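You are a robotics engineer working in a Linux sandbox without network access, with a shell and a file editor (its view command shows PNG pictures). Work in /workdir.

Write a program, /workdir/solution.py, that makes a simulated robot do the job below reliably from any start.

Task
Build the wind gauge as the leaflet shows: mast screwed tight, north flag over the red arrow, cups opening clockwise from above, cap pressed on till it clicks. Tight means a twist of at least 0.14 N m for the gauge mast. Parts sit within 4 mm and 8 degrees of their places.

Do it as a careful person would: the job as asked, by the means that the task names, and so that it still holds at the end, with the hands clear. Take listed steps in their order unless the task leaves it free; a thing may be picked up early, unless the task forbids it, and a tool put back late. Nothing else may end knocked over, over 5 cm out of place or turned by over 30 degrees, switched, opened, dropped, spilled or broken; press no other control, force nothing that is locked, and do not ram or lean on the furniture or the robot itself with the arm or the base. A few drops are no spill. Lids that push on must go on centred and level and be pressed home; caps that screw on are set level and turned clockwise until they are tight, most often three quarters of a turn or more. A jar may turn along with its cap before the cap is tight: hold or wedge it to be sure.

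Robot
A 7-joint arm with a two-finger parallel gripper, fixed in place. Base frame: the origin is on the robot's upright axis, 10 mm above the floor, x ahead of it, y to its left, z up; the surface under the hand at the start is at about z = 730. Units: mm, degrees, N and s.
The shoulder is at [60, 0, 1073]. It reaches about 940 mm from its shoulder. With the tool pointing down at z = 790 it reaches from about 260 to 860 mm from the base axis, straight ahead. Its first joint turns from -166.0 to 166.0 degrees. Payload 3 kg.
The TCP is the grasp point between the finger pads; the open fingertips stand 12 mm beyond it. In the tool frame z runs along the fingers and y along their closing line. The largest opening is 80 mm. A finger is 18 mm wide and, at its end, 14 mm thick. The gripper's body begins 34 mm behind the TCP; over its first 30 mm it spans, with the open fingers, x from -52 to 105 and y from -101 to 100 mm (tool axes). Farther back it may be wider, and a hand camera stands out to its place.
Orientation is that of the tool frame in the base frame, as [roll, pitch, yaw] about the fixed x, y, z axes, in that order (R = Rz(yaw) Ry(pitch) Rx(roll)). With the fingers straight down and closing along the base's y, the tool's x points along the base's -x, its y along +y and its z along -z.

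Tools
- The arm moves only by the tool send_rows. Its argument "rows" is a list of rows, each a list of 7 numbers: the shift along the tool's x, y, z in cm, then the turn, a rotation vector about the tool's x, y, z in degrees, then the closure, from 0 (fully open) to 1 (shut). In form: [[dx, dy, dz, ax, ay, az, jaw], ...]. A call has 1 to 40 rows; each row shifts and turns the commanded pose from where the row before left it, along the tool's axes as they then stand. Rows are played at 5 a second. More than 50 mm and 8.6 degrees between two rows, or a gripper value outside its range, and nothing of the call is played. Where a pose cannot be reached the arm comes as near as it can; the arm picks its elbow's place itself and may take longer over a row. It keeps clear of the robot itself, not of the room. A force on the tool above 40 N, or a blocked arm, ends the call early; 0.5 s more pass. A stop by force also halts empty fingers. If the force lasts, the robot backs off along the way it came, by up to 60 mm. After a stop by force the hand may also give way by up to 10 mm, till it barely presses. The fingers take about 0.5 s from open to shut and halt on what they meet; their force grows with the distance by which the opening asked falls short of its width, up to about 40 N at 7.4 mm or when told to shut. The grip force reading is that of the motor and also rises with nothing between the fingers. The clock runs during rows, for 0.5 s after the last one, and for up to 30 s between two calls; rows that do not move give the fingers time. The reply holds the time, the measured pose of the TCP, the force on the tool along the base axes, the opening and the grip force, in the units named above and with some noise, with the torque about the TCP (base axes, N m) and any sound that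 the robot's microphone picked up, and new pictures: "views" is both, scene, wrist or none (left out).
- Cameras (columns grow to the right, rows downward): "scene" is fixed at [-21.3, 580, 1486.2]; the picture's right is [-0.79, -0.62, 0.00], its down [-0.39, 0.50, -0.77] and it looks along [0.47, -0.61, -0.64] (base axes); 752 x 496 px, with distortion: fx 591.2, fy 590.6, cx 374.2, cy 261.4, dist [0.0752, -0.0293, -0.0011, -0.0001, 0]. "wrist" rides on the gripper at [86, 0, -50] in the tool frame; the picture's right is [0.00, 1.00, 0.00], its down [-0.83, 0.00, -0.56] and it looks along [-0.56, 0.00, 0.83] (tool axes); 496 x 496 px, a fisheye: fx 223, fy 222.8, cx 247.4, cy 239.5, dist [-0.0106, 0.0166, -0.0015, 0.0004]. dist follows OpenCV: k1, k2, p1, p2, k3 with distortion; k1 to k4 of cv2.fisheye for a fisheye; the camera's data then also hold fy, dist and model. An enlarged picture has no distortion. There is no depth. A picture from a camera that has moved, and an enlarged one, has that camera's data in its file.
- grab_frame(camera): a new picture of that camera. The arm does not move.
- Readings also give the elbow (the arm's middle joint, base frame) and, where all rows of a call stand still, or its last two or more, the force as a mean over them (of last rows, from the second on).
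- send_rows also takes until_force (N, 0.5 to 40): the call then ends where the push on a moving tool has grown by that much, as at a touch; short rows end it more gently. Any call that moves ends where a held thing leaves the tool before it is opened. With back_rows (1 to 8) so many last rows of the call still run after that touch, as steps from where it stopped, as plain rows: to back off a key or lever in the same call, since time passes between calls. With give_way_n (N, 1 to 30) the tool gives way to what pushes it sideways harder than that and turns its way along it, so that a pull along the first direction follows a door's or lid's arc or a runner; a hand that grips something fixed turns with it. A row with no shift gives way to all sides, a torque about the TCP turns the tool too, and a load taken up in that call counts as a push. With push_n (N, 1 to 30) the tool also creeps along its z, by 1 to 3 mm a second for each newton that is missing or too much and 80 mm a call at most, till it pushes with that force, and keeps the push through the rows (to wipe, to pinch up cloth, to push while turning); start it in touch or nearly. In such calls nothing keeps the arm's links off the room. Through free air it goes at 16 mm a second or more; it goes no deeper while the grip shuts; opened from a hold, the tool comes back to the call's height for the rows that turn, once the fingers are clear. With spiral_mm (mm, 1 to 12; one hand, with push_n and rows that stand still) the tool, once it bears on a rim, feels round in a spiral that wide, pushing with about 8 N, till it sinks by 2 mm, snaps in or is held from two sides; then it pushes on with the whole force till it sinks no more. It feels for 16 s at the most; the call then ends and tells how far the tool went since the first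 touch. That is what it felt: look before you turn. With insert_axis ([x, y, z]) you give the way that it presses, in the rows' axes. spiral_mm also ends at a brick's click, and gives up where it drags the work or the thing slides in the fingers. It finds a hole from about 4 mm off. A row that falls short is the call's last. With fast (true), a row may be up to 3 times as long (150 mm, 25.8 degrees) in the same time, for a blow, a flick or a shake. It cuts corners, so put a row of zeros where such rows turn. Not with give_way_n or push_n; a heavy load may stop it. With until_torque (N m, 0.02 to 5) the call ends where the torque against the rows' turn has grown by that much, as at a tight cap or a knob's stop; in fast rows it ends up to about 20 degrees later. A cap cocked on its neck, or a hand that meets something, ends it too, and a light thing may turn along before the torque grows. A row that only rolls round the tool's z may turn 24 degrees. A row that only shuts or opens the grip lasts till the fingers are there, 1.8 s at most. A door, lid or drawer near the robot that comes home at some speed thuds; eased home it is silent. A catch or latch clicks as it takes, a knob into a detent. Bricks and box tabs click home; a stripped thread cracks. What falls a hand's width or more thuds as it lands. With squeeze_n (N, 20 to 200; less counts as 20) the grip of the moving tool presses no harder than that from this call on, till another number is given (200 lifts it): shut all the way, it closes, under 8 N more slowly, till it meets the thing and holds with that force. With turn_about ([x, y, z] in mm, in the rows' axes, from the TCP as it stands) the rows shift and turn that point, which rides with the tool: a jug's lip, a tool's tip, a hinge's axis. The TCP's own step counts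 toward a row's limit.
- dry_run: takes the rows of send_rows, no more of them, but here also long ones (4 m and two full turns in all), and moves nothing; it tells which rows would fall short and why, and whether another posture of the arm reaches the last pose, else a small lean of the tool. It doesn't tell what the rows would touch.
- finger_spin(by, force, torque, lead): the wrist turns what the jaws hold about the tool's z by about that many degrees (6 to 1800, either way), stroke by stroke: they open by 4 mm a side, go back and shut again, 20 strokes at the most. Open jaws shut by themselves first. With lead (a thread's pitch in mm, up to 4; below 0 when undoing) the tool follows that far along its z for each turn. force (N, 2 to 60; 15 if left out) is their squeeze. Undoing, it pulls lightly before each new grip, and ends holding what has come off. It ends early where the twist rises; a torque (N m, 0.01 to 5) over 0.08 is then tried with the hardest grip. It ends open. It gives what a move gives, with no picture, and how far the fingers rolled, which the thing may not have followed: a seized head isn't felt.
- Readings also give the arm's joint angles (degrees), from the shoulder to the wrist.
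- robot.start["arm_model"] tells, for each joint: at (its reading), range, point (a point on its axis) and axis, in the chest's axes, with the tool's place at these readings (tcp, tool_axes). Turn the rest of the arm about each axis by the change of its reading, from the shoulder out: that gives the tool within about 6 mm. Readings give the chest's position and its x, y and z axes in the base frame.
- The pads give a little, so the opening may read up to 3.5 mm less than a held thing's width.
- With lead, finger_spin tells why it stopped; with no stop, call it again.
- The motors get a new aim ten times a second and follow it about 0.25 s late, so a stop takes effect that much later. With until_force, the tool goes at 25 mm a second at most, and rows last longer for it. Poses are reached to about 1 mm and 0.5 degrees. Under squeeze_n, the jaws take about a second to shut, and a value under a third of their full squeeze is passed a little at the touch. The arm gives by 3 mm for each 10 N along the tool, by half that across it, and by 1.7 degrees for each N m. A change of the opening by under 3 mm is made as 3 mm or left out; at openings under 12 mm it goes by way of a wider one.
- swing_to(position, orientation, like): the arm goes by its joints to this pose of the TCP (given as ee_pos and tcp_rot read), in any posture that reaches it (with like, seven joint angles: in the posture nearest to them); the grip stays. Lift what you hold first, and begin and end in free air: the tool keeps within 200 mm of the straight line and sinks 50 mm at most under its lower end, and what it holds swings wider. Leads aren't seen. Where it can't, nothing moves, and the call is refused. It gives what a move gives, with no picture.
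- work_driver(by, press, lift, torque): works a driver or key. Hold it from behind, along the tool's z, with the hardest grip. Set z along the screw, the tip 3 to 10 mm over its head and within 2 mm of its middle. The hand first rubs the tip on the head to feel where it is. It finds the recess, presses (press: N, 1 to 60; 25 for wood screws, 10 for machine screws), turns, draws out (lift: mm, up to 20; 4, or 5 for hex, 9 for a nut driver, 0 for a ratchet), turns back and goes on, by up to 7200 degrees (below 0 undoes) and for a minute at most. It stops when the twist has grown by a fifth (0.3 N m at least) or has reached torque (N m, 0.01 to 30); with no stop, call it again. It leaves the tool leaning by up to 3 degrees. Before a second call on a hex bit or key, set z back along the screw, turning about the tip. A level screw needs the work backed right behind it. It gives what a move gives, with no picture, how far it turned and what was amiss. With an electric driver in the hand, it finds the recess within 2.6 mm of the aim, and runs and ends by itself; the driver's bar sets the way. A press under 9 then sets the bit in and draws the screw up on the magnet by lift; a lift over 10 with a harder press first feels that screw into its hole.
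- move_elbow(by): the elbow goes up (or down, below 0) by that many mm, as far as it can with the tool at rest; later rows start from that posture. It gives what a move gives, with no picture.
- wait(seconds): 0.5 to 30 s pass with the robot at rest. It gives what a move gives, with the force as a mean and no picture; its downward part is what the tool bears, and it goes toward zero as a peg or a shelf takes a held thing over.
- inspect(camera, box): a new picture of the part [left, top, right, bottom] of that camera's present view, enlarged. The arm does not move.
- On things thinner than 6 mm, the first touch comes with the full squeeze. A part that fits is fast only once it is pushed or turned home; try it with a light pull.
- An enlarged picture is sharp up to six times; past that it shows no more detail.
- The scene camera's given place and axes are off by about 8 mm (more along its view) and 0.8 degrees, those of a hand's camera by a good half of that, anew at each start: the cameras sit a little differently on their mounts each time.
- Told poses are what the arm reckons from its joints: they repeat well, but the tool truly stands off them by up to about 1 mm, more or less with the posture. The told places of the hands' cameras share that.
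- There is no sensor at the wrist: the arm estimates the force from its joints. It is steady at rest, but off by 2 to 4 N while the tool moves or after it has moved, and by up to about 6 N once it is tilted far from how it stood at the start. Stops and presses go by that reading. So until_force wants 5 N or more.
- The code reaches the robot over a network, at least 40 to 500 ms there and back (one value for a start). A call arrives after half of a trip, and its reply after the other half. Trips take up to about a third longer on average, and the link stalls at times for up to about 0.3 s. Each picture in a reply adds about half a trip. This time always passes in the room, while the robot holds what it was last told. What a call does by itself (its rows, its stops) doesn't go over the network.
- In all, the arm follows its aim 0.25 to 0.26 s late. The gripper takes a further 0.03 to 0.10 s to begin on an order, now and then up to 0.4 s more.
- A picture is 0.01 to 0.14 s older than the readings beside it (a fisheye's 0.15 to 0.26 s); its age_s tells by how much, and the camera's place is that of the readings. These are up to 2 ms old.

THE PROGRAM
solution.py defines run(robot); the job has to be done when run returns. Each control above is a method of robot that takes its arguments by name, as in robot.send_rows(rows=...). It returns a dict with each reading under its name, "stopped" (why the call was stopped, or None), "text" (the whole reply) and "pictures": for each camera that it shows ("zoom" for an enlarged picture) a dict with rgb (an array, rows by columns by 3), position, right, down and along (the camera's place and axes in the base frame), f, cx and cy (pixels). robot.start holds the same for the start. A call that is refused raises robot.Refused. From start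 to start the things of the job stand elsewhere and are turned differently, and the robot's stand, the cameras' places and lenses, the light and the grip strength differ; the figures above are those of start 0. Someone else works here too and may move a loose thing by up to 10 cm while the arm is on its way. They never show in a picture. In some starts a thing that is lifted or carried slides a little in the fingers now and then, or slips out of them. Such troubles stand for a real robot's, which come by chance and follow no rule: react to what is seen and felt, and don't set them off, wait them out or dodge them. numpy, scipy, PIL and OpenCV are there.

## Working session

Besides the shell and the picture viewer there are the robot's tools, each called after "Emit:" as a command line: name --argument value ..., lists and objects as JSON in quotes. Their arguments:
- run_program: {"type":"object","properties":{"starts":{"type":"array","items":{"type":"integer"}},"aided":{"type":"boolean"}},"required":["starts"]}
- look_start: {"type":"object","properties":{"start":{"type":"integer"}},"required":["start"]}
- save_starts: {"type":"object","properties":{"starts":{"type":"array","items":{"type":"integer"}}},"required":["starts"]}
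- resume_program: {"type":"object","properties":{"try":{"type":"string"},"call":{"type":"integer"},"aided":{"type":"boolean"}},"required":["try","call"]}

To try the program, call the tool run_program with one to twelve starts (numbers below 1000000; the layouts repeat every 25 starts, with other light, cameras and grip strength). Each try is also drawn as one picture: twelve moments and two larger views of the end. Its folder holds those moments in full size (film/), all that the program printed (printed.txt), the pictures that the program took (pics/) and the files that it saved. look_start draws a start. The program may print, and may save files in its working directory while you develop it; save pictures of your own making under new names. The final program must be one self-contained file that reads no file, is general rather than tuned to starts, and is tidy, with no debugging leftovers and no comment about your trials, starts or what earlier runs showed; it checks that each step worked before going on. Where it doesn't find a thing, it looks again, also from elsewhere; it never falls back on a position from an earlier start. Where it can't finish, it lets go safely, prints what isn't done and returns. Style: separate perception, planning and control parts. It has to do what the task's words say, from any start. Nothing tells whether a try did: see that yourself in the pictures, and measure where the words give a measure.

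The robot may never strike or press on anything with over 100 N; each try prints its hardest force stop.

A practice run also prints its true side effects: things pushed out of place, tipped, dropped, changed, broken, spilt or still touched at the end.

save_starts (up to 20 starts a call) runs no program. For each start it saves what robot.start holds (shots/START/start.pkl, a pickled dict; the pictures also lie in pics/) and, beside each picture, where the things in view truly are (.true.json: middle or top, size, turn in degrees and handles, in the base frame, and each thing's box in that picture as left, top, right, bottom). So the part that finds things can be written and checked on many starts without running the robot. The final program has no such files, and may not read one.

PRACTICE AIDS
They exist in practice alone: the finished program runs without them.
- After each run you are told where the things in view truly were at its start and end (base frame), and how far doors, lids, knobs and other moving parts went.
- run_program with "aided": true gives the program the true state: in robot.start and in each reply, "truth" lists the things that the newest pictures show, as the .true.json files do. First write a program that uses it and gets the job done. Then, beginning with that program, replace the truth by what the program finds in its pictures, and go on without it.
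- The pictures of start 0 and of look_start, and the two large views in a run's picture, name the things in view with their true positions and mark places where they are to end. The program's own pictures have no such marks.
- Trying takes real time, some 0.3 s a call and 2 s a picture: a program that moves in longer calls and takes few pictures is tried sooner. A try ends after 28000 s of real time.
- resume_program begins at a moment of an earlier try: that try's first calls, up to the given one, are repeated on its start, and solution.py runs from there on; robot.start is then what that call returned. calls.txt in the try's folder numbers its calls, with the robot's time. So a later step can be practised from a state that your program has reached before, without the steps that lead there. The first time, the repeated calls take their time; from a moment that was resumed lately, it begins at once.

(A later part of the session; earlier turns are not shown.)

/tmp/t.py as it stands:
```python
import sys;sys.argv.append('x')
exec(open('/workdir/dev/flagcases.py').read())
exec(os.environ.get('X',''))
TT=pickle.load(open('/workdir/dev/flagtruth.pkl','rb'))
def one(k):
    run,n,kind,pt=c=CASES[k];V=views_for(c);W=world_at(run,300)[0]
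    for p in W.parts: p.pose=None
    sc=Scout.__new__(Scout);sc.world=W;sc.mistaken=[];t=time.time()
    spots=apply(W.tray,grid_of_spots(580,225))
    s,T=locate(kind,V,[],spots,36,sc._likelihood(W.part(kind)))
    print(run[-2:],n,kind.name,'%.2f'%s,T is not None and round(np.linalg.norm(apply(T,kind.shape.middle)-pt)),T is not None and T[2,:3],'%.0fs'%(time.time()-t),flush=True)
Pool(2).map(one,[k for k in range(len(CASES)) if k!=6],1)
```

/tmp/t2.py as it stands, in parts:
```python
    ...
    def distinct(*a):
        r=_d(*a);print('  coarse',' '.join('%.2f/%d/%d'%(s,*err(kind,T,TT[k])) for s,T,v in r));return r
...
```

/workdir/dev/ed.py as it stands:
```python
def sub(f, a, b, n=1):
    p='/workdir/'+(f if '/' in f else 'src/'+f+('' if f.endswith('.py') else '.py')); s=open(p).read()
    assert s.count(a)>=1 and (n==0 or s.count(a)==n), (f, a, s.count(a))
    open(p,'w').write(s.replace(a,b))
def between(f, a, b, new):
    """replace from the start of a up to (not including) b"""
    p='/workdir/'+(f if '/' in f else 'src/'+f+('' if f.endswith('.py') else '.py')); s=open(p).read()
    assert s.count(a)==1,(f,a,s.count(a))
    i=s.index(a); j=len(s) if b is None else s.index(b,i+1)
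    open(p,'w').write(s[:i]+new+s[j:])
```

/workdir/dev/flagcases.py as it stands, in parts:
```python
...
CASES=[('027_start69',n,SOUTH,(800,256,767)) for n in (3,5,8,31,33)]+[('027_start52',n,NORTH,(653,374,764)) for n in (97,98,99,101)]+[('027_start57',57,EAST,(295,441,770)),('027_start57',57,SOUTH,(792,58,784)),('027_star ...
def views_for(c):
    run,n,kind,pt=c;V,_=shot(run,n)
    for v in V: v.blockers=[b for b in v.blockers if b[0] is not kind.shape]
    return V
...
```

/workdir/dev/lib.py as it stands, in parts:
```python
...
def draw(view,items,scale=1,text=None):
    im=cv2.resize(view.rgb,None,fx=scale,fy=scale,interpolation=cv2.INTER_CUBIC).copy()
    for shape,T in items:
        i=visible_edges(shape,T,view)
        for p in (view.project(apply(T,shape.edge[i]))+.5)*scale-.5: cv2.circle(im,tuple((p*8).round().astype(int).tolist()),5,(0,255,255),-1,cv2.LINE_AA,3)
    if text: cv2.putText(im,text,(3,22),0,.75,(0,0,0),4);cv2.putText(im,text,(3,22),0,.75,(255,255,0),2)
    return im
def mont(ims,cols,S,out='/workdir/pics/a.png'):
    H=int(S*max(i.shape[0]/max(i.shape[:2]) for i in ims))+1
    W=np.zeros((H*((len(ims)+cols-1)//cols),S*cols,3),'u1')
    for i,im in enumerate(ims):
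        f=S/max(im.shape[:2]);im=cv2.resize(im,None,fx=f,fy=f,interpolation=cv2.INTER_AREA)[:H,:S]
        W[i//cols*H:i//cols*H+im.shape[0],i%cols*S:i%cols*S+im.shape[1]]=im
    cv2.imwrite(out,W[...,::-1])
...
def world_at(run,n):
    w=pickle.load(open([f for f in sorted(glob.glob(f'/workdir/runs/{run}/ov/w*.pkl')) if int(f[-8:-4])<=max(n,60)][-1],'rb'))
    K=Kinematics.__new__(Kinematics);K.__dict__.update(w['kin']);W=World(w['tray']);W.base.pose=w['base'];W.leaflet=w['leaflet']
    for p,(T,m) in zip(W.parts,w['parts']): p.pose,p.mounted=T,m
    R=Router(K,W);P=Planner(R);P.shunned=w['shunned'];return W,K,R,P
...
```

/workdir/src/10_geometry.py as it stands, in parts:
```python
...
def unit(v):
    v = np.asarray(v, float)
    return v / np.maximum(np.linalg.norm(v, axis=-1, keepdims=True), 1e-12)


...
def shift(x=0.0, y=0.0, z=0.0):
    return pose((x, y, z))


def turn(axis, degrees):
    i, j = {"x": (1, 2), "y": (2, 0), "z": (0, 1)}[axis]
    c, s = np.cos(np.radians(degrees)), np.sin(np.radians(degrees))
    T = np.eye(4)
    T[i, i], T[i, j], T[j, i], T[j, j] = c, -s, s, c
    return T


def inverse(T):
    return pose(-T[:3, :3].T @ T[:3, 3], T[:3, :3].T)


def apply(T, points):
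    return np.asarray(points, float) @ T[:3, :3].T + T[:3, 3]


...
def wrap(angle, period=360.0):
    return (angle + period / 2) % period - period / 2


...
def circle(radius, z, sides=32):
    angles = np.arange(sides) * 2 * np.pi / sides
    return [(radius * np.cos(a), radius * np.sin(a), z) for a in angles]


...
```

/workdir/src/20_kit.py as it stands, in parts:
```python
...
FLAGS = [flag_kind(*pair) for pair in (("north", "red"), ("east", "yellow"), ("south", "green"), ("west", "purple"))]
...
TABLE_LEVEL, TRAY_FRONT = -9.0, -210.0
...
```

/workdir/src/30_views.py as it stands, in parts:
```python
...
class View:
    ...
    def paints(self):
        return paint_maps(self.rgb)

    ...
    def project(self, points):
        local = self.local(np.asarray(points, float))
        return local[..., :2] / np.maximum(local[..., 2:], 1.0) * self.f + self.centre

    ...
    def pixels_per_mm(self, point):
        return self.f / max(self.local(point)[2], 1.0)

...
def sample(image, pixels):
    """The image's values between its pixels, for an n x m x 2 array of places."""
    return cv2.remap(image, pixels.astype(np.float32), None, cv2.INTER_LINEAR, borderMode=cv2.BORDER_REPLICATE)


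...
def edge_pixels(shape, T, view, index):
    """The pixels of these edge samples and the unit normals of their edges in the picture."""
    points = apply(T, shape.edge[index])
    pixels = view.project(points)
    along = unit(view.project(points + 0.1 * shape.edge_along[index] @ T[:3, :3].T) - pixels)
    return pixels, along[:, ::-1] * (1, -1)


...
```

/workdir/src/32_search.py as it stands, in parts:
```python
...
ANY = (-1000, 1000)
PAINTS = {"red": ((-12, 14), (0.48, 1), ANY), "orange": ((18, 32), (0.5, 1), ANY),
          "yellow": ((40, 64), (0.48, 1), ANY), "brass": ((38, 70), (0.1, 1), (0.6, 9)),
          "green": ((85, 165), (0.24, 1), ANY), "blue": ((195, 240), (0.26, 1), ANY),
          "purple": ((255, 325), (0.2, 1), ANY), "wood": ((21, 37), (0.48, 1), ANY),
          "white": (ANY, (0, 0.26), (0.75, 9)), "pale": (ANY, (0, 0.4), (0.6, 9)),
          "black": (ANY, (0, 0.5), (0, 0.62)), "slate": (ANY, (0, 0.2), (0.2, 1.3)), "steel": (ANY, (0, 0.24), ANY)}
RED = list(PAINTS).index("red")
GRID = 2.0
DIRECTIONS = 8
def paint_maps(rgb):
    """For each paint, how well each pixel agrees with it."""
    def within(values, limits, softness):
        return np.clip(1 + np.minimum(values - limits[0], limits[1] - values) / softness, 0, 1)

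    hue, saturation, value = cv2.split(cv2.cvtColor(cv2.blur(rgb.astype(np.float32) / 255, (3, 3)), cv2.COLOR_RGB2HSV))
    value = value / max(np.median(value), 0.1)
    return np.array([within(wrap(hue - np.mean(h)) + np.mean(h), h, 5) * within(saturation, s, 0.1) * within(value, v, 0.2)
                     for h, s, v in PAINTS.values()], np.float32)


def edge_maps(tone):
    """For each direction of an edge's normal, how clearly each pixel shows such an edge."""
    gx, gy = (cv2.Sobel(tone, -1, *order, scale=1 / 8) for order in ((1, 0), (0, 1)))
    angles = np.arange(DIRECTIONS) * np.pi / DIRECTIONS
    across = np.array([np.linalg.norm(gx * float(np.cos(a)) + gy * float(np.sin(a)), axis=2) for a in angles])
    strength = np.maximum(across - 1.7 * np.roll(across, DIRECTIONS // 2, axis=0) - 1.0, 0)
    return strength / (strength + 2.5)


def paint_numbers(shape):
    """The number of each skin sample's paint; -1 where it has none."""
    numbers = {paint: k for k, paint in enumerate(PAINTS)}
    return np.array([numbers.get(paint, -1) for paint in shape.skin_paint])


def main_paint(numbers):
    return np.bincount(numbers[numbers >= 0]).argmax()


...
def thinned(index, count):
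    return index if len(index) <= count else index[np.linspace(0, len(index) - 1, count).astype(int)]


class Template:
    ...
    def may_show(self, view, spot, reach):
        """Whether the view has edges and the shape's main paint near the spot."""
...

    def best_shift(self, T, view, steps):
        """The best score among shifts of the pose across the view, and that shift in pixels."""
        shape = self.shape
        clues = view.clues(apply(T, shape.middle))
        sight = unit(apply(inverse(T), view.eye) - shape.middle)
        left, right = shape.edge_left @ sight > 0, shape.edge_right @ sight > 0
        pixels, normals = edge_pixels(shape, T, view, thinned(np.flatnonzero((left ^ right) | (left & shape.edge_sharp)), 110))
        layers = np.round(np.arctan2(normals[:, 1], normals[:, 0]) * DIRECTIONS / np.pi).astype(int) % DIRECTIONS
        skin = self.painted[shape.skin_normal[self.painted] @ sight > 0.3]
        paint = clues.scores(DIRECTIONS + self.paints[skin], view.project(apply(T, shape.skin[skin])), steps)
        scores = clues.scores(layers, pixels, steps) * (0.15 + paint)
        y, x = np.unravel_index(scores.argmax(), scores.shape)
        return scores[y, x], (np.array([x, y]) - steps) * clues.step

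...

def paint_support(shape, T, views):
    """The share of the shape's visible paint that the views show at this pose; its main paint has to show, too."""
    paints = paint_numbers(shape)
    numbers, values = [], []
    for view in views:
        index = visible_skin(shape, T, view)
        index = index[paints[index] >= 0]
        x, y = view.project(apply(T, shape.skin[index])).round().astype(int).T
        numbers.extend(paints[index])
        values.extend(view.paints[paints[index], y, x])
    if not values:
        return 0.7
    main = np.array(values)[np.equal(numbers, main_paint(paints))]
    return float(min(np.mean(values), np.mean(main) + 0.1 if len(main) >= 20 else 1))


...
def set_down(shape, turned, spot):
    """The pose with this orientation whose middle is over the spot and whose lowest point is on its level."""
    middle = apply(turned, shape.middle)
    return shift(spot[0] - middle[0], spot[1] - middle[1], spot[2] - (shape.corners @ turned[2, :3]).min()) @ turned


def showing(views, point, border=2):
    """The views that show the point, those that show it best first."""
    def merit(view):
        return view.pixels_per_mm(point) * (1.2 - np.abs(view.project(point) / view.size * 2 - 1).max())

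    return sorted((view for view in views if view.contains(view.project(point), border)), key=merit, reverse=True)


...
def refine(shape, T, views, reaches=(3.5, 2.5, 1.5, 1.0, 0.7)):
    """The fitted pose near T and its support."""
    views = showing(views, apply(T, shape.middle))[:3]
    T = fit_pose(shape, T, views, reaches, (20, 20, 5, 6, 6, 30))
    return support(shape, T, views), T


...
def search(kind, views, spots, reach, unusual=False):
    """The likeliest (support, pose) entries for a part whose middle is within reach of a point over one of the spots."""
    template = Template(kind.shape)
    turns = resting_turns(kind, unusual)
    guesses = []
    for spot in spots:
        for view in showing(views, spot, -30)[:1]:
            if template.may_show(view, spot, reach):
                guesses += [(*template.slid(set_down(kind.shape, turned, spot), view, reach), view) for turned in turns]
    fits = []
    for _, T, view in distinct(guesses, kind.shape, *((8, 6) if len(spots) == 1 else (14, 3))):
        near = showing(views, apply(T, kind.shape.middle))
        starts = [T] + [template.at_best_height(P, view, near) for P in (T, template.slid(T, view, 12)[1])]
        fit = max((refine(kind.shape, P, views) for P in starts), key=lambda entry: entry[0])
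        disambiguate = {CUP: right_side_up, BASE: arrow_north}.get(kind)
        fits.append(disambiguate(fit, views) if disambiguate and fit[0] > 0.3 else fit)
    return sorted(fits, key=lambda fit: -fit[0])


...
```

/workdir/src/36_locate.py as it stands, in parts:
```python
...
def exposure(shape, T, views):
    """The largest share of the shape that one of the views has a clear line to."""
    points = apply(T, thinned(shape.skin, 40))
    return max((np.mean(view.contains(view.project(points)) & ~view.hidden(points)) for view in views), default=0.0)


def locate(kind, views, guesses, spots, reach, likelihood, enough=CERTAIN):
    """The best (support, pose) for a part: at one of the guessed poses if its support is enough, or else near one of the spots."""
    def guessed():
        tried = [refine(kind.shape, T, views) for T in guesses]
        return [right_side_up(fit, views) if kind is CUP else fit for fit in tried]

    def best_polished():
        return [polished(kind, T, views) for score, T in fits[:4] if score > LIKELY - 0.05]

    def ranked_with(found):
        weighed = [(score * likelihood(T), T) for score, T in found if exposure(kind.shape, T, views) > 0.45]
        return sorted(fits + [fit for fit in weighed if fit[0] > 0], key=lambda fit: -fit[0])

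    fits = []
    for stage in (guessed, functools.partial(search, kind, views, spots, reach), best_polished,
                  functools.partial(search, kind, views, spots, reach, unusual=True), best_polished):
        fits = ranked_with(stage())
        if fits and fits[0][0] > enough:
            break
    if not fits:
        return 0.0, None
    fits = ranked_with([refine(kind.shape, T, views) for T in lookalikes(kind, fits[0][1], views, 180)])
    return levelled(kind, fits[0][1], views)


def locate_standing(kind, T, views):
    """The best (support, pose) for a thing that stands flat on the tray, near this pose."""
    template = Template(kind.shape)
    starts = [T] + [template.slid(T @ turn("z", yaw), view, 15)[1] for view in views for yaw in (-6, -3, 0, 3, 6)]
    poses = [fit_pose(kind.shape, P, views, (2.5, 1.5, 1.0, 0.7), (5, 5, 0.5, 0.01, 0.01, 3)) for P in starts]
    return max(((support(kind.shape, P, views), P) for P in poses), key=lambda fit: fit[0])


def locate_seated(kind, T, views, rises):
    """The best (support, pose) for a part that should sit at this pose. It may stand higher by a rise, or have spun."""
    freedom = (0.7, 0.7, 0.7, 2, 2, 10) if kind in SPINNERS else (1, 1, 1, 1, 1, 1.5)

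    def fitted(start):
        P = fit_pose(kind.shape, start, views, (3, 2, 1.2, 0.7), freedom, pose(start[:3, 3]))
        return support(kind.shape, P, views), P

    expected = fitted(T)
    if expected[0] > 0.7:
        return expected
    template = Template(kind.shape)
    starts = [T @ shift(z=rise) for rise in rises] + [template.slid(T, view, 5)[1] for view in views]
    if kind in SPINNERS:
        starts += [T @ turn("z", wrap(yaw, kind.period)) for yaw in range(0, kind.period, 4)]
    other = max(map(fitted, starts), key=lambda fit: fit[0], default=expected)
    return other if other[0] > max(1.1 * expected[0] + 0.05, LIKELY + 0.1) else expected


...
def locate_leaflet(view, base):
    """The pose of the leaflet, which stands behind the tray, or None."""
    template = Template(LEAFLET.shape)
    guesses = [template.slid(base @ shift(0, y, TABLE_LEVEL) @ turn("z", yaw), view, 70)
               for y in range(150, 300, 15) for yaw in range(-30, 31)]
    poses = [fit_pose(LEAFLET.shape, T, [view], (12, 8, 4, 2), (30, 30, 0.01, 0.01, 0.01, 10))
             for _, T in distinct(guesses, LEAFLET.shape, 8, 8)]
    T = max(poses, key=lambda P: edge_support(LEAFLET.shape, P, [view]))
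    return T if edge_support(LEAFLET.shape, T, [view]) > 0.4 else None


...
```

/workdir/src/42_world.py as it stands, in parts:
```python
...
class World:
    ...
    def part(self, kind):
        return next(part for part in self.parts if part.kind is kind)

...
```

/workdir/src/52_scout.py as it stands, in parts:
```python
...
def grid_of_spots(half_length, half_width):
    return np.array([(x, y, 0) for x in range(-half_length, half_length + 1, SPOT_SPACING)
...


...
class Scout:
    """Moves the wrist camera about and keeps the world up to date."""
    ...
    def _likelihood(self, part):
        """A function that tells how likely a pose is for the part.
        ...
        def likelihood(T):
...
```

```bash
cd /workdir && grep -n "best_shift\|\.slid(\|at_best_height" src/*.py | cut -c1-170; cat > /tmp/e.py <<'EOF'
exec(open('/workdir/dev/ed.py').read())
between('32_search','    def best_shift(','def paint_support','''    def scores(self, T, view, steps):
        """The pose's score for every shift of up to so many steps across the view."""
        shape = self.shape
        clues = view.clues(apply(T, shape.middle))
        sight = unit(apply(inverse(T), view.eye) - shape.middle)
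        left, right = shape.edge_left @ sight > 0, shape.edge_right @ sight > 0
        pixels, normals = edge_pixels(shape, T, view, thinned(np.flatnonzero((left ^ right) | (left & shape.edge_sharp)), 110))
        layers = np.round(np.arctan2(normals[:, 1], normals[:, 0]) * DIRECTIONS / np.pi).astype(int) % DIRECTIONS
        skin = self.painted[shape.skin_normal[self.painted] @ sight > 0.3]
        paint = clues.scores(DIRECTIONS + self.paints[skin], view.project(apply(T, shape.skin[skin])), steps)
        return clues.scores(layers, pixels, steps) * (0.15 + paint)

    def slid(self, poses, views, reach, rises=(0,)):
        """For each of some poses at one place: the (score, pose) on which the views agree best, within reach and at one of the rises."""
        middle = apply(poses[0], self.shape.middle)
        across = np.linspace(-reach, reach, 2 * round(reach / GRID) + 1)
        shifts = np.stack(np.meshgrid(across, across, rises), axis=-1).reshape(-1, 3)
        lookups = []
        for view in views:
            clues, offsets = view.clues(middle), view.project(middle + shifts) - view.project(middle)
            steps = clues.steps(np.abs(offsets).max())
            x, y = np.clip(np.round(offsets / clues.step).astype(int) + steps, 0, 2 * steps).T
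            lookups.append((view, steps, y * (2 * steps + 1) + x))
        preference = (1 - np.abs(shifts[:, 2]) / 250) / len(views)
        for T in poses:
            scores = preference * sum(self.scores(T, view, steps).ravel()[index] for view, steps, index in lookups)
            yield scores.max(), shift(*shifts[scores.argmax()]) @ T


''')
between('32_search','''    guesses = []
    for spot in spots:''','''        disambiguate =''','''    guesses = []
    for spot in spots:
        near = showing(views, spot, 20)[:3] or showing(views, spot, -30)[:1]
        if any(template.may_show(view, spot, reach) for view in near):
            rises = (0, -4, 4, -9, 8, 13, -14, 18) if len(near) > 1 else (0,)
            guesses += template.slid([set_down(kind.shape, turned, spot) for turned in turns], near, reach, rises)
    fits = []
    for _, T in distinct(guesses, kind.shape, *((10, 8) if len(spots) == 1 else (20, 5))):
        near = showing(views, apply(T, kind.shape.middle))[:3]
        starts = [T] + [P for _, P in (template.slid([T], near, 12) if near else ())]
        fit = max((refine(kind.shape, P, views) for P in starts), key=lambda entry: entry[0])
''')
sub('36_locate','''    starts = [T] + [template.slid(T @ turn("z", yaw), view, 15)[1] for view in views for yaw in (-6, -3, 0, 3, 6)]''','''    turned = [T @ turn("z", yaw) for yaw in (-6, -3, 0, 3, 6)]
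    starts = [T] + [P for view in views for _, P in template.slid(turned, [view], 17)]''')
sub('36_locate','[template.slid(T, view, 5)[1] for view in views]','[P for view in views for _, P in template.slid([T], [view], 6)]')
sub('36_locate','''    guesses = [template.slid(base @ shift(0, y, TABLE_LEVEL) @ turn("z", yaw), view, 70)
               for y in range(150, 300, 15) for yaw in range(-30, 31)]
''','''    guesses = []
    for y in range(150, 300, 15):
        guesses += template.slid([base @ shift(0, y, TABLE_LEVEL) @ turn("z", yaw) for yaw in range(-30, 31)], [view], 80)
''')
EOF
python3 /tmp/e.py; python3 /tmp/t.py
```

```text
src/32_search.py:106:    def best_shift(self, T, view, steps):
src/32_search.py:123:        score, offset = self.best_shift(T, view, view.clues(middle).steps(reach * view.pixels_per_mm(middle)))
src/32_search.py:126:    def at_best_height(self, T, view, views):
src/32_search.py:132:        return max(poses, key=lambda P: sum(self.best_shift(P, other, 0)[0] for other in others))
src/32_search.py:247:                guesses += [(*template.slid(set_down(kind.shape, turned, spot), view, reach), view) for turned in turns]
src/32_search.py:251:        starts = [T] + [template.at_best_height(P, view, near) for P in (T, template.slid(T, view, 12)[1])]
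src/34_calibrate.py:6:    poses = [template.slid(shift(*sight * nearer) @ guess @ turn("z", yaw), view, 45)[1]
src/36_locate.py:88:    starts = [T] + [template.slid(T @ turn("z", yaw), view, 15)[1] for view in views for yaw in (-6, -3, 0, 3, 6)]
src/36_locate.py:105:    starts = [T @ shift(z=rise) for rise in rises] + [template.slid(T, view, 5)[1] for view in views]
src/36_locate.py:122:    guesses = [template.slid(base @ shift(0, y, TABLE_LEVEL) @ turn("z", yaw), view, 70)
69 5 south flag 0.24 11 [-0.87  0.    0.5 ] 6s
69 3 south flag 0.45 102 [0.8  0.07 0.6 ] 17s
69 8 south flag 0.49 104 [-0.23 -0.16  0.96] 22s
69 31 south flag 0.47 100 [0.06 0.09 0.99] 16s
52 97 north flag 0.76 2 [-0.92 -0.01  0.38] 4s
69 33 south flag 0.51 124 [-0.59  0.81 -0.01] 22s
52 99 north flag 0.69 2 [-0.87 -0.    0.5 ] 17s
52 101 north flag 0.75 1 [-0.87  0.    0.5 ] 21s
57 57 east flag 0.56 9 [0.81 0.01 0.59] 28s
57 57 north flag 0.66 2 [0.   0.15 0.99] 4s
57 57 south flag 0.59 296 [0.76 0.02 0.64] 16s
57 3 north flag 0.66 2 [-0.01  0.15  0.99] 4s
61 3 east flag 0.71 0 [-0.01 -0.01  1.  ] 3s
52 3 north flag 0.60 3 [-0.06  1.    0.01] 4s
```

```bash
cd /workdir && sed -n 1,16p src/34_calibrate.py; cat > /tmp/t3.py <<'EOF'
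import sys;sys.argv.append('x')
exec(open('/workdir/dev/flagcases.py').read())
ims=[]
for k in (10,2):
    run,n,kind,pt=c=CASES[k];V=views_for(c);W=world_at(run,300)[0]
    for p in W.parts: p.pose=None
    sc=Scout.__new__(Scout);sc.world=W;sc.mistaken=[]
    s,T=locate(kind,V,[],apply(W.tray,grid_of_spots(580,225)),36,sc._likelihood(W.part(kind)));pt=apply(T,kind.shape.middle)
    for v in showing(V,pt)[:3]:
        for it in ([],[(kind.shape,T)]):
            im=draw(v,it,3);p=v.project(pt)*3;r=int(135*v.pixels_per_mm(pt));ims.append(cv2.getRectSubPix(im,(2*r,2*r),tuple(map(float,p))))
mont(ims,6,200)
EOF
python3 /tmp/t3.py
```

```text
def base_alone(view, guess):
    """The best (edge support, pose) for the base in one view, whose camera may be well off its told place."""
    template, sight = Template(BASE.shape), unit(view.eye - guess[:3, 3])
    poses = [template.slid(shift(*sight * nearer) @ guess @ turn("z", yaw), view, 45)[1]
             for nearer in range(-30, 31, 10) for yaw in (-3, 0, 3)]
    poses = [fit_pose(BASE.shape, T, [view], (6, 4, 2.5, 1.5, 1), (12, 12, 12, 1, 1, 3)) for T in poses]
    return max(((edge_support(BASE.shape, T, [view]), T) for T in poses), key=lambda fit: fit[0])


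def pads_alone(view, tool, opening):
    """The best (edge support, place of the TCP in the camera's frame) for the finger pads in one view."""
    half = opening / 2
    pad = tapered((-5.6, span(17.7), (half - 0.1, half + 8.3)), (9.5, span(17.7), (half - 0.1, half + 9.6)))
    pads = Shape([pad, pad.moved(turn("z", 180))], spacing=1.5)
```

View /workdir/pics/a.png

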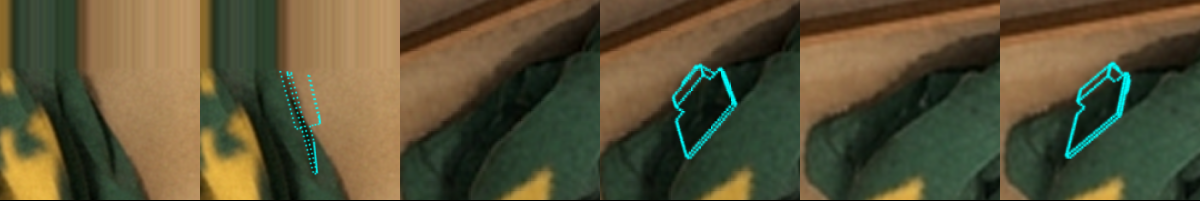

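```bash
cd /workdir && cat > /tmp/e.py <<'EOF'
exec(open('/workdir/dev/ed.py').read())
sub('34_calibrate','''    poses = [template.slid(shift(*sight * nearer) @ guess @ turn("z", yaw), view, 45)[1]
             for nearer in range(-30, 31, 10) for yaw in (-3, 0, 3)]
''','''    starts = [shift(*sight * nearer) @ guess @ turn("z", yaw) for nearer in range(-30, 31, 10) for yaw in (-3, 0, 3)]
    poses = [T for start in starts for _, T in template.slid([start], [view], 50)]
''')
sub('32_search','''RED = list(PAINTS)''','''# An upright sheet takes on the colour of the wood about it, and then shows in these ranges.
DULLED = {"green": ((46, 85), (0.24, 0.58), ANY), "yellow": ((36, 40), (0.74, 1), ANY), "purple": ((325, 365), (0.15, 0.45), ANY)}
RED = list(PAINTS)''')
sub('32_search','''    hue, saturation, value = cv2.split''','''    def agreement(h, s, v):
        return within(wrap(hue - np.mean(h)) + np.mean(h), h, 5) * within(saturation, s, 0.1) * within(value, v, 0.2)

    hue, saturation, value = cv2.split''')
between('32_search','    return np.array([within(wrap','def edge_maps','''    return np.array([np.maximum(agreement(*ranges), 0.7 * agreement(*DULLED[paint]) if paint in DULLED else 0)
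                     for paint, ranges in PAINTS.items()], np.float32)


''')
sub('36_locate','''def locate(kind, views, guesses''','''def distinctness(kind, T, views):
    """Less than 1 for a flag at this pose if its colour spreads all about it, as it does on a cloth."""
    middle = apply(T, kind.shape.middle)
    shares = []
    for view in showing(views, middle)[:3] if kind in FLAGS else ():
        ring = view.project(middle + np.array(circle(kind.shape.radius + 5, 0)) @ view.camera[:3, :3].T)
        shares.append(sample(view.paints[main_paint(paint_numbers(kind.shape))], ring[None]) > 0.8)
    return min(1.0, 1.1 - np.mean(shares)) if shares else 1.0


def locate(kind, views, guesses''')
sub('36_locate','''        weighed = [(score * likelihood(T), T) for score, T in found if exposure(kind.shape, T, views) > 0.45]''','''        weighed = [(score * likelihood(T) * distinctness(kind, T, views), T)
                   for score, T in found if exposure(kind.shape, T, views) > 0.45]''')
EOF
python3 /tmp/e.py; python3 /tmp/t.py
```

```text
69 5 south flag 0.58 7 [ 0.02 -0.02  1.  ] 2s
69 3 south flag 0.65 2 [0.01 0.03 1.  ] 4s
69 31 south flag 0.66 2 [0.06 0.01 1.  ] 4s
69 8 south flag 0.48 6 [ 0.02 -0.01  1.  ] 34s
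52 97 north flag 0.76 2 [-0.92 -0.01  0.38] 5s
69 33 south flag 0.51 9 [-0.04  0.01  1.  ] 34s
52 99 north flag 0.69 2 [-0.87 -0.    0.5 ] 18s
52 101 north flag 0.75 1 [-0.87  0.    0.5 ] 21s
57 57 south flag 0.54 267 [-0.03  0.32  0.95] 24s
57 57 east flag 0.56 9 [0.87 0.   0.5 ] 30s
57 57 north flag 0.66 2 [0.   0.15 0.99] 4s
57 3 north flag 0.66 2 [-0.01  0.15  0.99] 4s
61 3 east flag 0.71 0 [-0.01 -0.01  1.  ] 3s
52 3 north flag 0.60 3 [-0.06  1.    0.01] 4s
```

```bash
cd /workdir && wc -l src/*.py && cat src/32_search.py
```

```text
   250 src/10_geometry.py
   206 src/20_kit.py
   232 src/30_views.py
   268 src/32_search.py
    62 src/34_calibrate.py
   175 src/36_locate.py
   106 src/40_arm.py
   161 src/42_world.py
   453 src/44_planner.py
    99 src/46_leaflet.py
   162 src/50_control.py
   296 src/52_scout.py
   314 src/54_handler.py
   148 src/60_job.py
  2932 total


# =============================================================================
# Perception: the search for a part's pose
# =============================================================================

# The ranges of hue, saturation and brightness (against the picture's median) in which each paint shows.
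ANY = (-1000, 1000)
PAINTS = {"red": ((-12, 14), (0.48, 1), ANY), "orange": ((18, 32), (0.5, 1), ANY),
          "yellow": ((40, 64), (0.48, 1), ANY), "brass": ((38, 70), (0.1, 1), (0.6, 9)),
          "green": ((85, 165), (0.24, 1), ANY), "blue": ((195, 240), (0.26, 1), ANY),
          "purple": ((255, 325), (0.2, 1), ANY), "wood": ((21, 37), (0.48, 1), ANY),
          "white": (ANY, (0, 0.26), (0.75, 9)), "pale": (ANY, (0, 0.4), (0.6, 9)),
          "black": (ANY, (0, 0.5), (0, 0.62)), "slate": (ANY, (0, 0.2), (0.2, 1.3)), "steel": (ANY, (0, 0.24), ANY)}
# An upright sheet takes on the colour of the wood about it, and then shows in these ranges.
DULLED = {"green": ((46, 85), (0.24, 0.58), ANY), "yellow": ((36, 40), (0.74, 1), ANY), "purple": ((325, 365), (0.15, 0.45), ANY)}
RED = list(PAINTS).index("red")
GRID = 2.0
DIRECTIONS = 8


def paint_maps(rgb):
    """For each paint, how well each pixel agrees with it."""
    def within(values, limits, softness):
        return np.clip(1 + np.minimum(values - limits[0], limits[1] - values) / softness, 0, 1)

    def agreement(h, s, v):
        return within(wrap(hue - np.mean(h)) + np.mean(h), h, 5) * within(saturation, s, 0.1) * within(value, v, 0.2)

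    hue, saturation, value = cv2.split(cv2.cvtColor(cv2.blur(rgb.astype(np.float32) / 255, (3, 3)), cv2.COLOR_RGB2HSV))
    value = value / max(np.median(value), 0.1)
    return np.array([np.maximum(agreement(*ranges), 0.7 * agreement(*DULLED[paint]) if paint in DULLED else 0)
                     for paint, ranges in PAINTS.items()], np.float32)


def edge_maps(tone):
    """For each direction of an edge's normal, how clearly each pixel shows such an edge."""
    gx, gy = (cv2.Sobel(tone, -1, *order, scale=1 / 8) for order in ((1, 0), (0, 1)))
    angles = np.arange(DIRECTIONS) * np.pi / DIRECTIONS
    across = np.array([np.linalg.norm(gx * float(np.cos(a)) + gy * float(np.sin(a)), axis=2) for a in angles])
    strength = np.maximum(across - 1.7 * np.roll(across, DIRECTIONS // 2, axis=0) - 1.0, 0)
    return strength / (strength + 2.5)


def paint_numbers(shape):
    """The number of each skin sample's paint; -1 where it has none."""
    numbers = {paint: k for k, paint in enumerate(PAINTS)}
    return np.array([numbers.get(paint, -1) for paint in shape.skin_paint])


def main_paint(numbers):
    return np.bincount(numbers[numbers >= 0]).argmax()


class Clues:
    """Coarse maps of a view's edges and paints, in which many poses are scored quickly."""
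    BORDER, UNSEEN = 120, 50

    def __init__(self, view, point):
        self.step = max(1.0, GRID * view.pixels_per_mm(point))
        spread = cv2.getStructuringElement(cv2.MORPH_ELLIPSE, (int(1.3 * self.step) | 1,) * 2)
        layers = [cv2.GaussianBlur(cv2.dilate(m, spread), (0, 0), 0.4 * self.step) for m in edge_maps(view.tone)]
        layers = [cv2.resize(m, None, fx=1 / self.step, fy=1 / self.step, interpolation=cv2.INTER_AREA)
                  for m in [*layers, *view.paints]]
        self.maps = np.pad((np.array(layers) * 255).astype(np.uint8), ((0, 0), (self.BORDER,) * 2, (self.BORDER,) * 2),
                           constant_values=self.UNSEEN)

    def steps(self, pixels):
        return min(int(np.ceil(pixels / self.step)), self.BORDER - 40)

    def erase(self, outline):
        """Forgets what lies within these pixels' hull: it is accounted for."""
        hull = cv2.convexHull(np.floor((outline + 0.5) / self.step).astype(np.int32) + self.BORDER)
        mask = cv2.fillConvexPoly(np.zeros(self.maps.shape[1:], np.uint8), hull, 1)
        self.maps[:, cv2.dilate(mask, None) > 0] = self.UNSEEN

    def scores(self, layers, pixels, steps):
        """The mean clue under these samples, for every shift of up to so many steps."""
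        if len(layers) == 0:
            return np.full((2 * steps + 1,) * 2, 0.5)
        windows = np.lib.stride_tricks.sliding_window_view(self.maps, (2 * steps + 1,) * 2, axis=(1, 2))
        corners = np.floor((pixels + 0.5) / self.step).astype(int) + self.BORDER - steps
        x, y = np.clip(corners, 0, np.array(windows.shape[2:0:-1]) - 1).T
        return windows[layers, y, x].sum(axis=0, dtype=np.uint16) / (255.0 * len(layers))


def thinned(index, count):
    return index if len(index) <= count else index[np.linspace(0, len(index) - 1, count).astype(int)]


class Template:
    """A shape's samples, for coarse scoring."""

    def __init__(self, shape):
        self.shape = shape
        paints = paint_numbers(shape)
        self.painted = thinned(np.flatnonzero(paints >= 0), 200)
        self.paints = paints

    def may_show(self, view, spot, reach):
        """Whether the view has edges and the shape's main paint near the spot."""
        clues = view.clues(spot)
        x, y = (view.project(spot + 10 * UP) / clues.step).astype(int) + clues.BORDER
        steps = clues.steps((reach + 10) * view.pixels_per_mm(spot))
        window = clues.maps[:, y - steps:y + steps + 1, x - steps:x + steps + 1]
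        likely = window[:DIRECTIONS].max(axis=0) > 100
        if len(self.painted):
            likely &= window[DIRECTIONS + main_paint(self.paints)] > 100
        return likely.sum() >= 6

    def scores(self, T, view, steps):
        """The pose's score for every shift of up to so many steps across the view."""
        shape = self.shape
        clues = view.clues(apply(T, shape.middle))
        sight = unit(apply(inverse(T), view.eye) - shape.middle)
        left, right = shape.edge_left @ sight > 0, shape.edge_right @ sight > 0
        pixels, normals = edge_pixels(shape, T, view, thinned(np.flatnonzero((left ^ right) | (left & shape.edge_sharp)), 110))
        layers = np.round(np.arctan2(normals[:, 1], normals[:, 0]) * DIRECTIONS / np.pi).astype(int) % DIRECTIONS
        skin = self.painted[shape.skin_normal[self.painted] @ sight > 0.3]
        paint = clues.scores(DIRECTIONS + self.paints[skin], view.project(apply(T, shape.skin[skin])), steps)
        return clues.scores(layers, pixels, steps) * (0.15 + paint)

    def slid(self, poses, views, reach, rises=(0,)):
        """For each of some poses at one place: the (score, pose) on which the views agree best, within reach and at one of the rises."""
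        middle = apply(poses[0], self.shape.middle)
        across = np.linspace(-reach, reach, 2 * round(reach / GRID) + 1)
        shifts = np.stack(np.meshgrid(across, across, rises), axis=-1).reshape(-1, 3)
        lookups = []
        for view in views:
            clues, offsets = view.clues(middle), view.project(middle + shifts) - view.project(middle)
            steps = clues.steps(np.abs(offsets).max())
            x, y = np.clip(np.round(offsets / clues.step).astype(int) + steps, 0, 2 * steps).T
            lookups.append((view, steps, y * (2 * steps + 1) + x))
        preference = (1 - np.abs(shifts[:, 2]) / 250) / len(views)
        for T in poses:
            scores = preference * sum(self.scores(T, view, steps).ravel()[index] for view, steps, index in lookups)
            yield scores.max(), shift(*shifts[scores.argmax()]) @ T


def paint_support(shape, T, views):
    """The share of the shape's visible paint that the views show at this pose; its main paint has to show, too."""
    paints = paint_numbers(shape)
    numbers, values = [], []
    for view in views:
        index = visible_skin(shape, T, view)
        index = index[paints[index] >= 0]
        x, y = view.project(apply(T, shape.skin[index])).round().astype(int).T
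        numbers.extend(paints[index])
        values.extend(view.paints[paints[index], y, x])
    if not values:
        return 0.7
    main = np.array(values)[np.equal(numbers, main_paint(paints))]
    return float(min(np.mean(values), np.mean(main) + 0.1 if len(main) >= 20 else 1))


def support(shape, T, views):
    """How well the views bear out the pose, from 0 to 1."""
    return edge_support(shape, T, views) * min(1.0, 0.2 + 1.25 * paint_support(shape, T, views))


def resting_turns(kind, unusual):
    """Orientations in which the part rests on a level top; unusual ones are those of a fallen or leaning part."""
    def all_round(rest, period, spacing):
        count = int(np.radians(period) * kind.shape.radius / spacing) + 1
        return [turn("z", yaw) @ rest for yaw in np.linspace(0, period, count, endpoint=False)]

    turns = []
    for rest in kind.falls if unusual else kind.rests:
        turns += all_round(rest, kind.period if abs(rest[2, 2]) > 0.99 else 360, 4.5)
    if unusual and kind.period:
        for rest, lean in itertools.product(kind.rests, (22, 45) if kind.shape.radius < 60 else (9,)):
            for way in np.arange(0, kind.period if rest[2, 2] > 0.99 else 360, 45):
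                turns += all_round(turn("x", lean) @ turn("z", way) @ rest, 360, 6.5)
    return turns


def set_down(shape, turned, spot):
    """The pose with this orientation whose middle is over the spot and whose lowest point is on its level."""
    middle = apply(turned, shape.middle)
    return shift(spot[0] - middle[0], spot[1] - middle[1], spot[2] - (shape.corners @ turned[2, :3]).min()) @ turned


def showing(views, point, border=2):
    """The views that show the point, those that show it best first."""
    def merit(view):
        return view.pixels_per_mm(point) * (1.2 - np.abs(view.project(point) / view.size * 2 - 1).max())

    return sorted((view for view in views if view.contains(view.project(point), border)), key=merit, reverse=True)


def distinct(scored, shape, count, at_one_place):
    """The best of (score, pose, ...) entries, leaving out those that are much like better ones."""
    kept, middles = [], []
    for entry in sorted(scored, key=lambda e: -e[0]):
        T = entry[1] @ shift(*shape.middle)
        gaps = np.reshape([gap(T, other) for other in middles], (-1, 2))
        if not np.any(np.all(gaps < (7, 25), axis=1)) and np.sum(gaps[:, 0] < 35) < at_one_place:
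            kept.append(entry)
            middles.append(T)
            if len(kept) == count:
                break
    return kept


def refine(shape, T, views, reaches=(3.5, 2.5, 1.5, 1.0, 0.7)):
    """The fitted pose near T and its support."""
    views = showing(views, apply(T, shape.middle))[:3]
    T = fit_pose(shape, T, views, reaches, (20, 20, 5, 6, 6, 30))
    return support(shape, T, views), T


def ring_evidence(T, views):
    """How clearly the views show the ring in a cup's bottom where this pose puts it."""
    radii, angles = np.meshgrid(np.arange(17.0, 23.5, 0.3), np.radians(np.arange(0, 360, 6)))
    ring = np.stack([radii * np.cos(angles), np.full_like(radii, 10.6), CUP_CENTRE + radii * np.sin(angles)], axis=-1)
    offsets = [(x, 0, z) for x, z in itertools.product(np.linspace(-1.2, 1.2, 5), repeat=2)]

    def roundness(view, offset):
        slopes = np.diff(sample(view.tone, view.project(apply(T, ring + offset))).mean(axis=2), axis=1)
        return np.linalg.norm(np.mean(slopes / (np.linalg.norm(slopes, axis=1, keepdims=True) + 4), axis=0))

    facing = [view for view in views if abs(unit(view.eye - T[:3, 3]) @ T[:3, 1]) > 0.55]
    return sum(max(roundness(view, offset) for offset in offsets) for view in facing) / max(len(facing), 1)


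def right_side_up(fit, views):
    """A cup's outline is nearly the same either way round; the ring in its bottom tells which way it faces."""
    views = showing(views, apply(fit[1], CUP.shape.middle))[:3]
    other = refine(CUP.shape, fit[1] @ shift(y=-2) @ turn("z", 180), views)
    return max(fit, other, key=lambda entry: entry[0] + ring_evidence(entry[1], views)) if views else fit


def arrow_north(fit, views):
    """The base's outline is the same after each quarter turn; the red arrow tells which way it faces."""
    marks = BASE.shape.skin[BASE.shape.skin_paint == ARROW.paint]

    def redness(T):
        return max(sample(view.paints[RED], view.project(apply(T, marks))[None]).mean() for view in views)

    T = max((fit[1] @ quarter for quarter in spoke_turns(4)), key=redness)
    return fit[0] * min(1.0, 2 * redness(T)), T


def search(kind, views, spots, reach, unusual=False):
    """The likeliest (support, pose) entries for a part whose middle is within reach of a point over one of the spots."""
    template = Template(kind.shape)
    turns = resting_turns(kind, unusual)
    guesses = []
    for spot in spots:
        near = showing(views, spot, 20)[:3] or showing(views, spot, -30)[:1]
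        if any(template.may_show(view, spot, reach) for view in near):
            rises = (0, -4, 4, -9, 8, 13, -14, 18) if len(near) > 1 else (0,)
            guesses += template.slid([set_down(kind.shape, turned, spot) for turned in turns], near, reach, rises)
    fits = []
    for _, T in distinct(guesses, kind.shape, *((10, 8) if len(spots) == 1 else (20, 5))):
        near = showing(views, apply(T, kind.shape.middle))[:3]
        starts = [T] + [P for _, P in (template.slid([T], near, 12) if near else ())]
        fit = max((refine(kind.shape, P, views) for P in starts), key=lambda entry: entry[0])
        disambiguate = {CUP: right_side_up, BASE: arrow_north}.get(kind)
        fits.append(disambiguate(fit, views) if disambiguate and fit[0] > 0.3 else fit)
    return sorted(fits, key=lambda fit: -fit[0])


def red_spots(view, level):
    """Where on this level the view shows patches of red."""
    _, _, stats, centres = cv2.connectedComponentsWithStats((view.paints[RED] > 0.6).astype(np.uint8))
    largest = 1 + np.argsort(-stats[1:, cv2.CC_STAT_AREA])[:15]
    return view.on_level(centres[largest], level)
```

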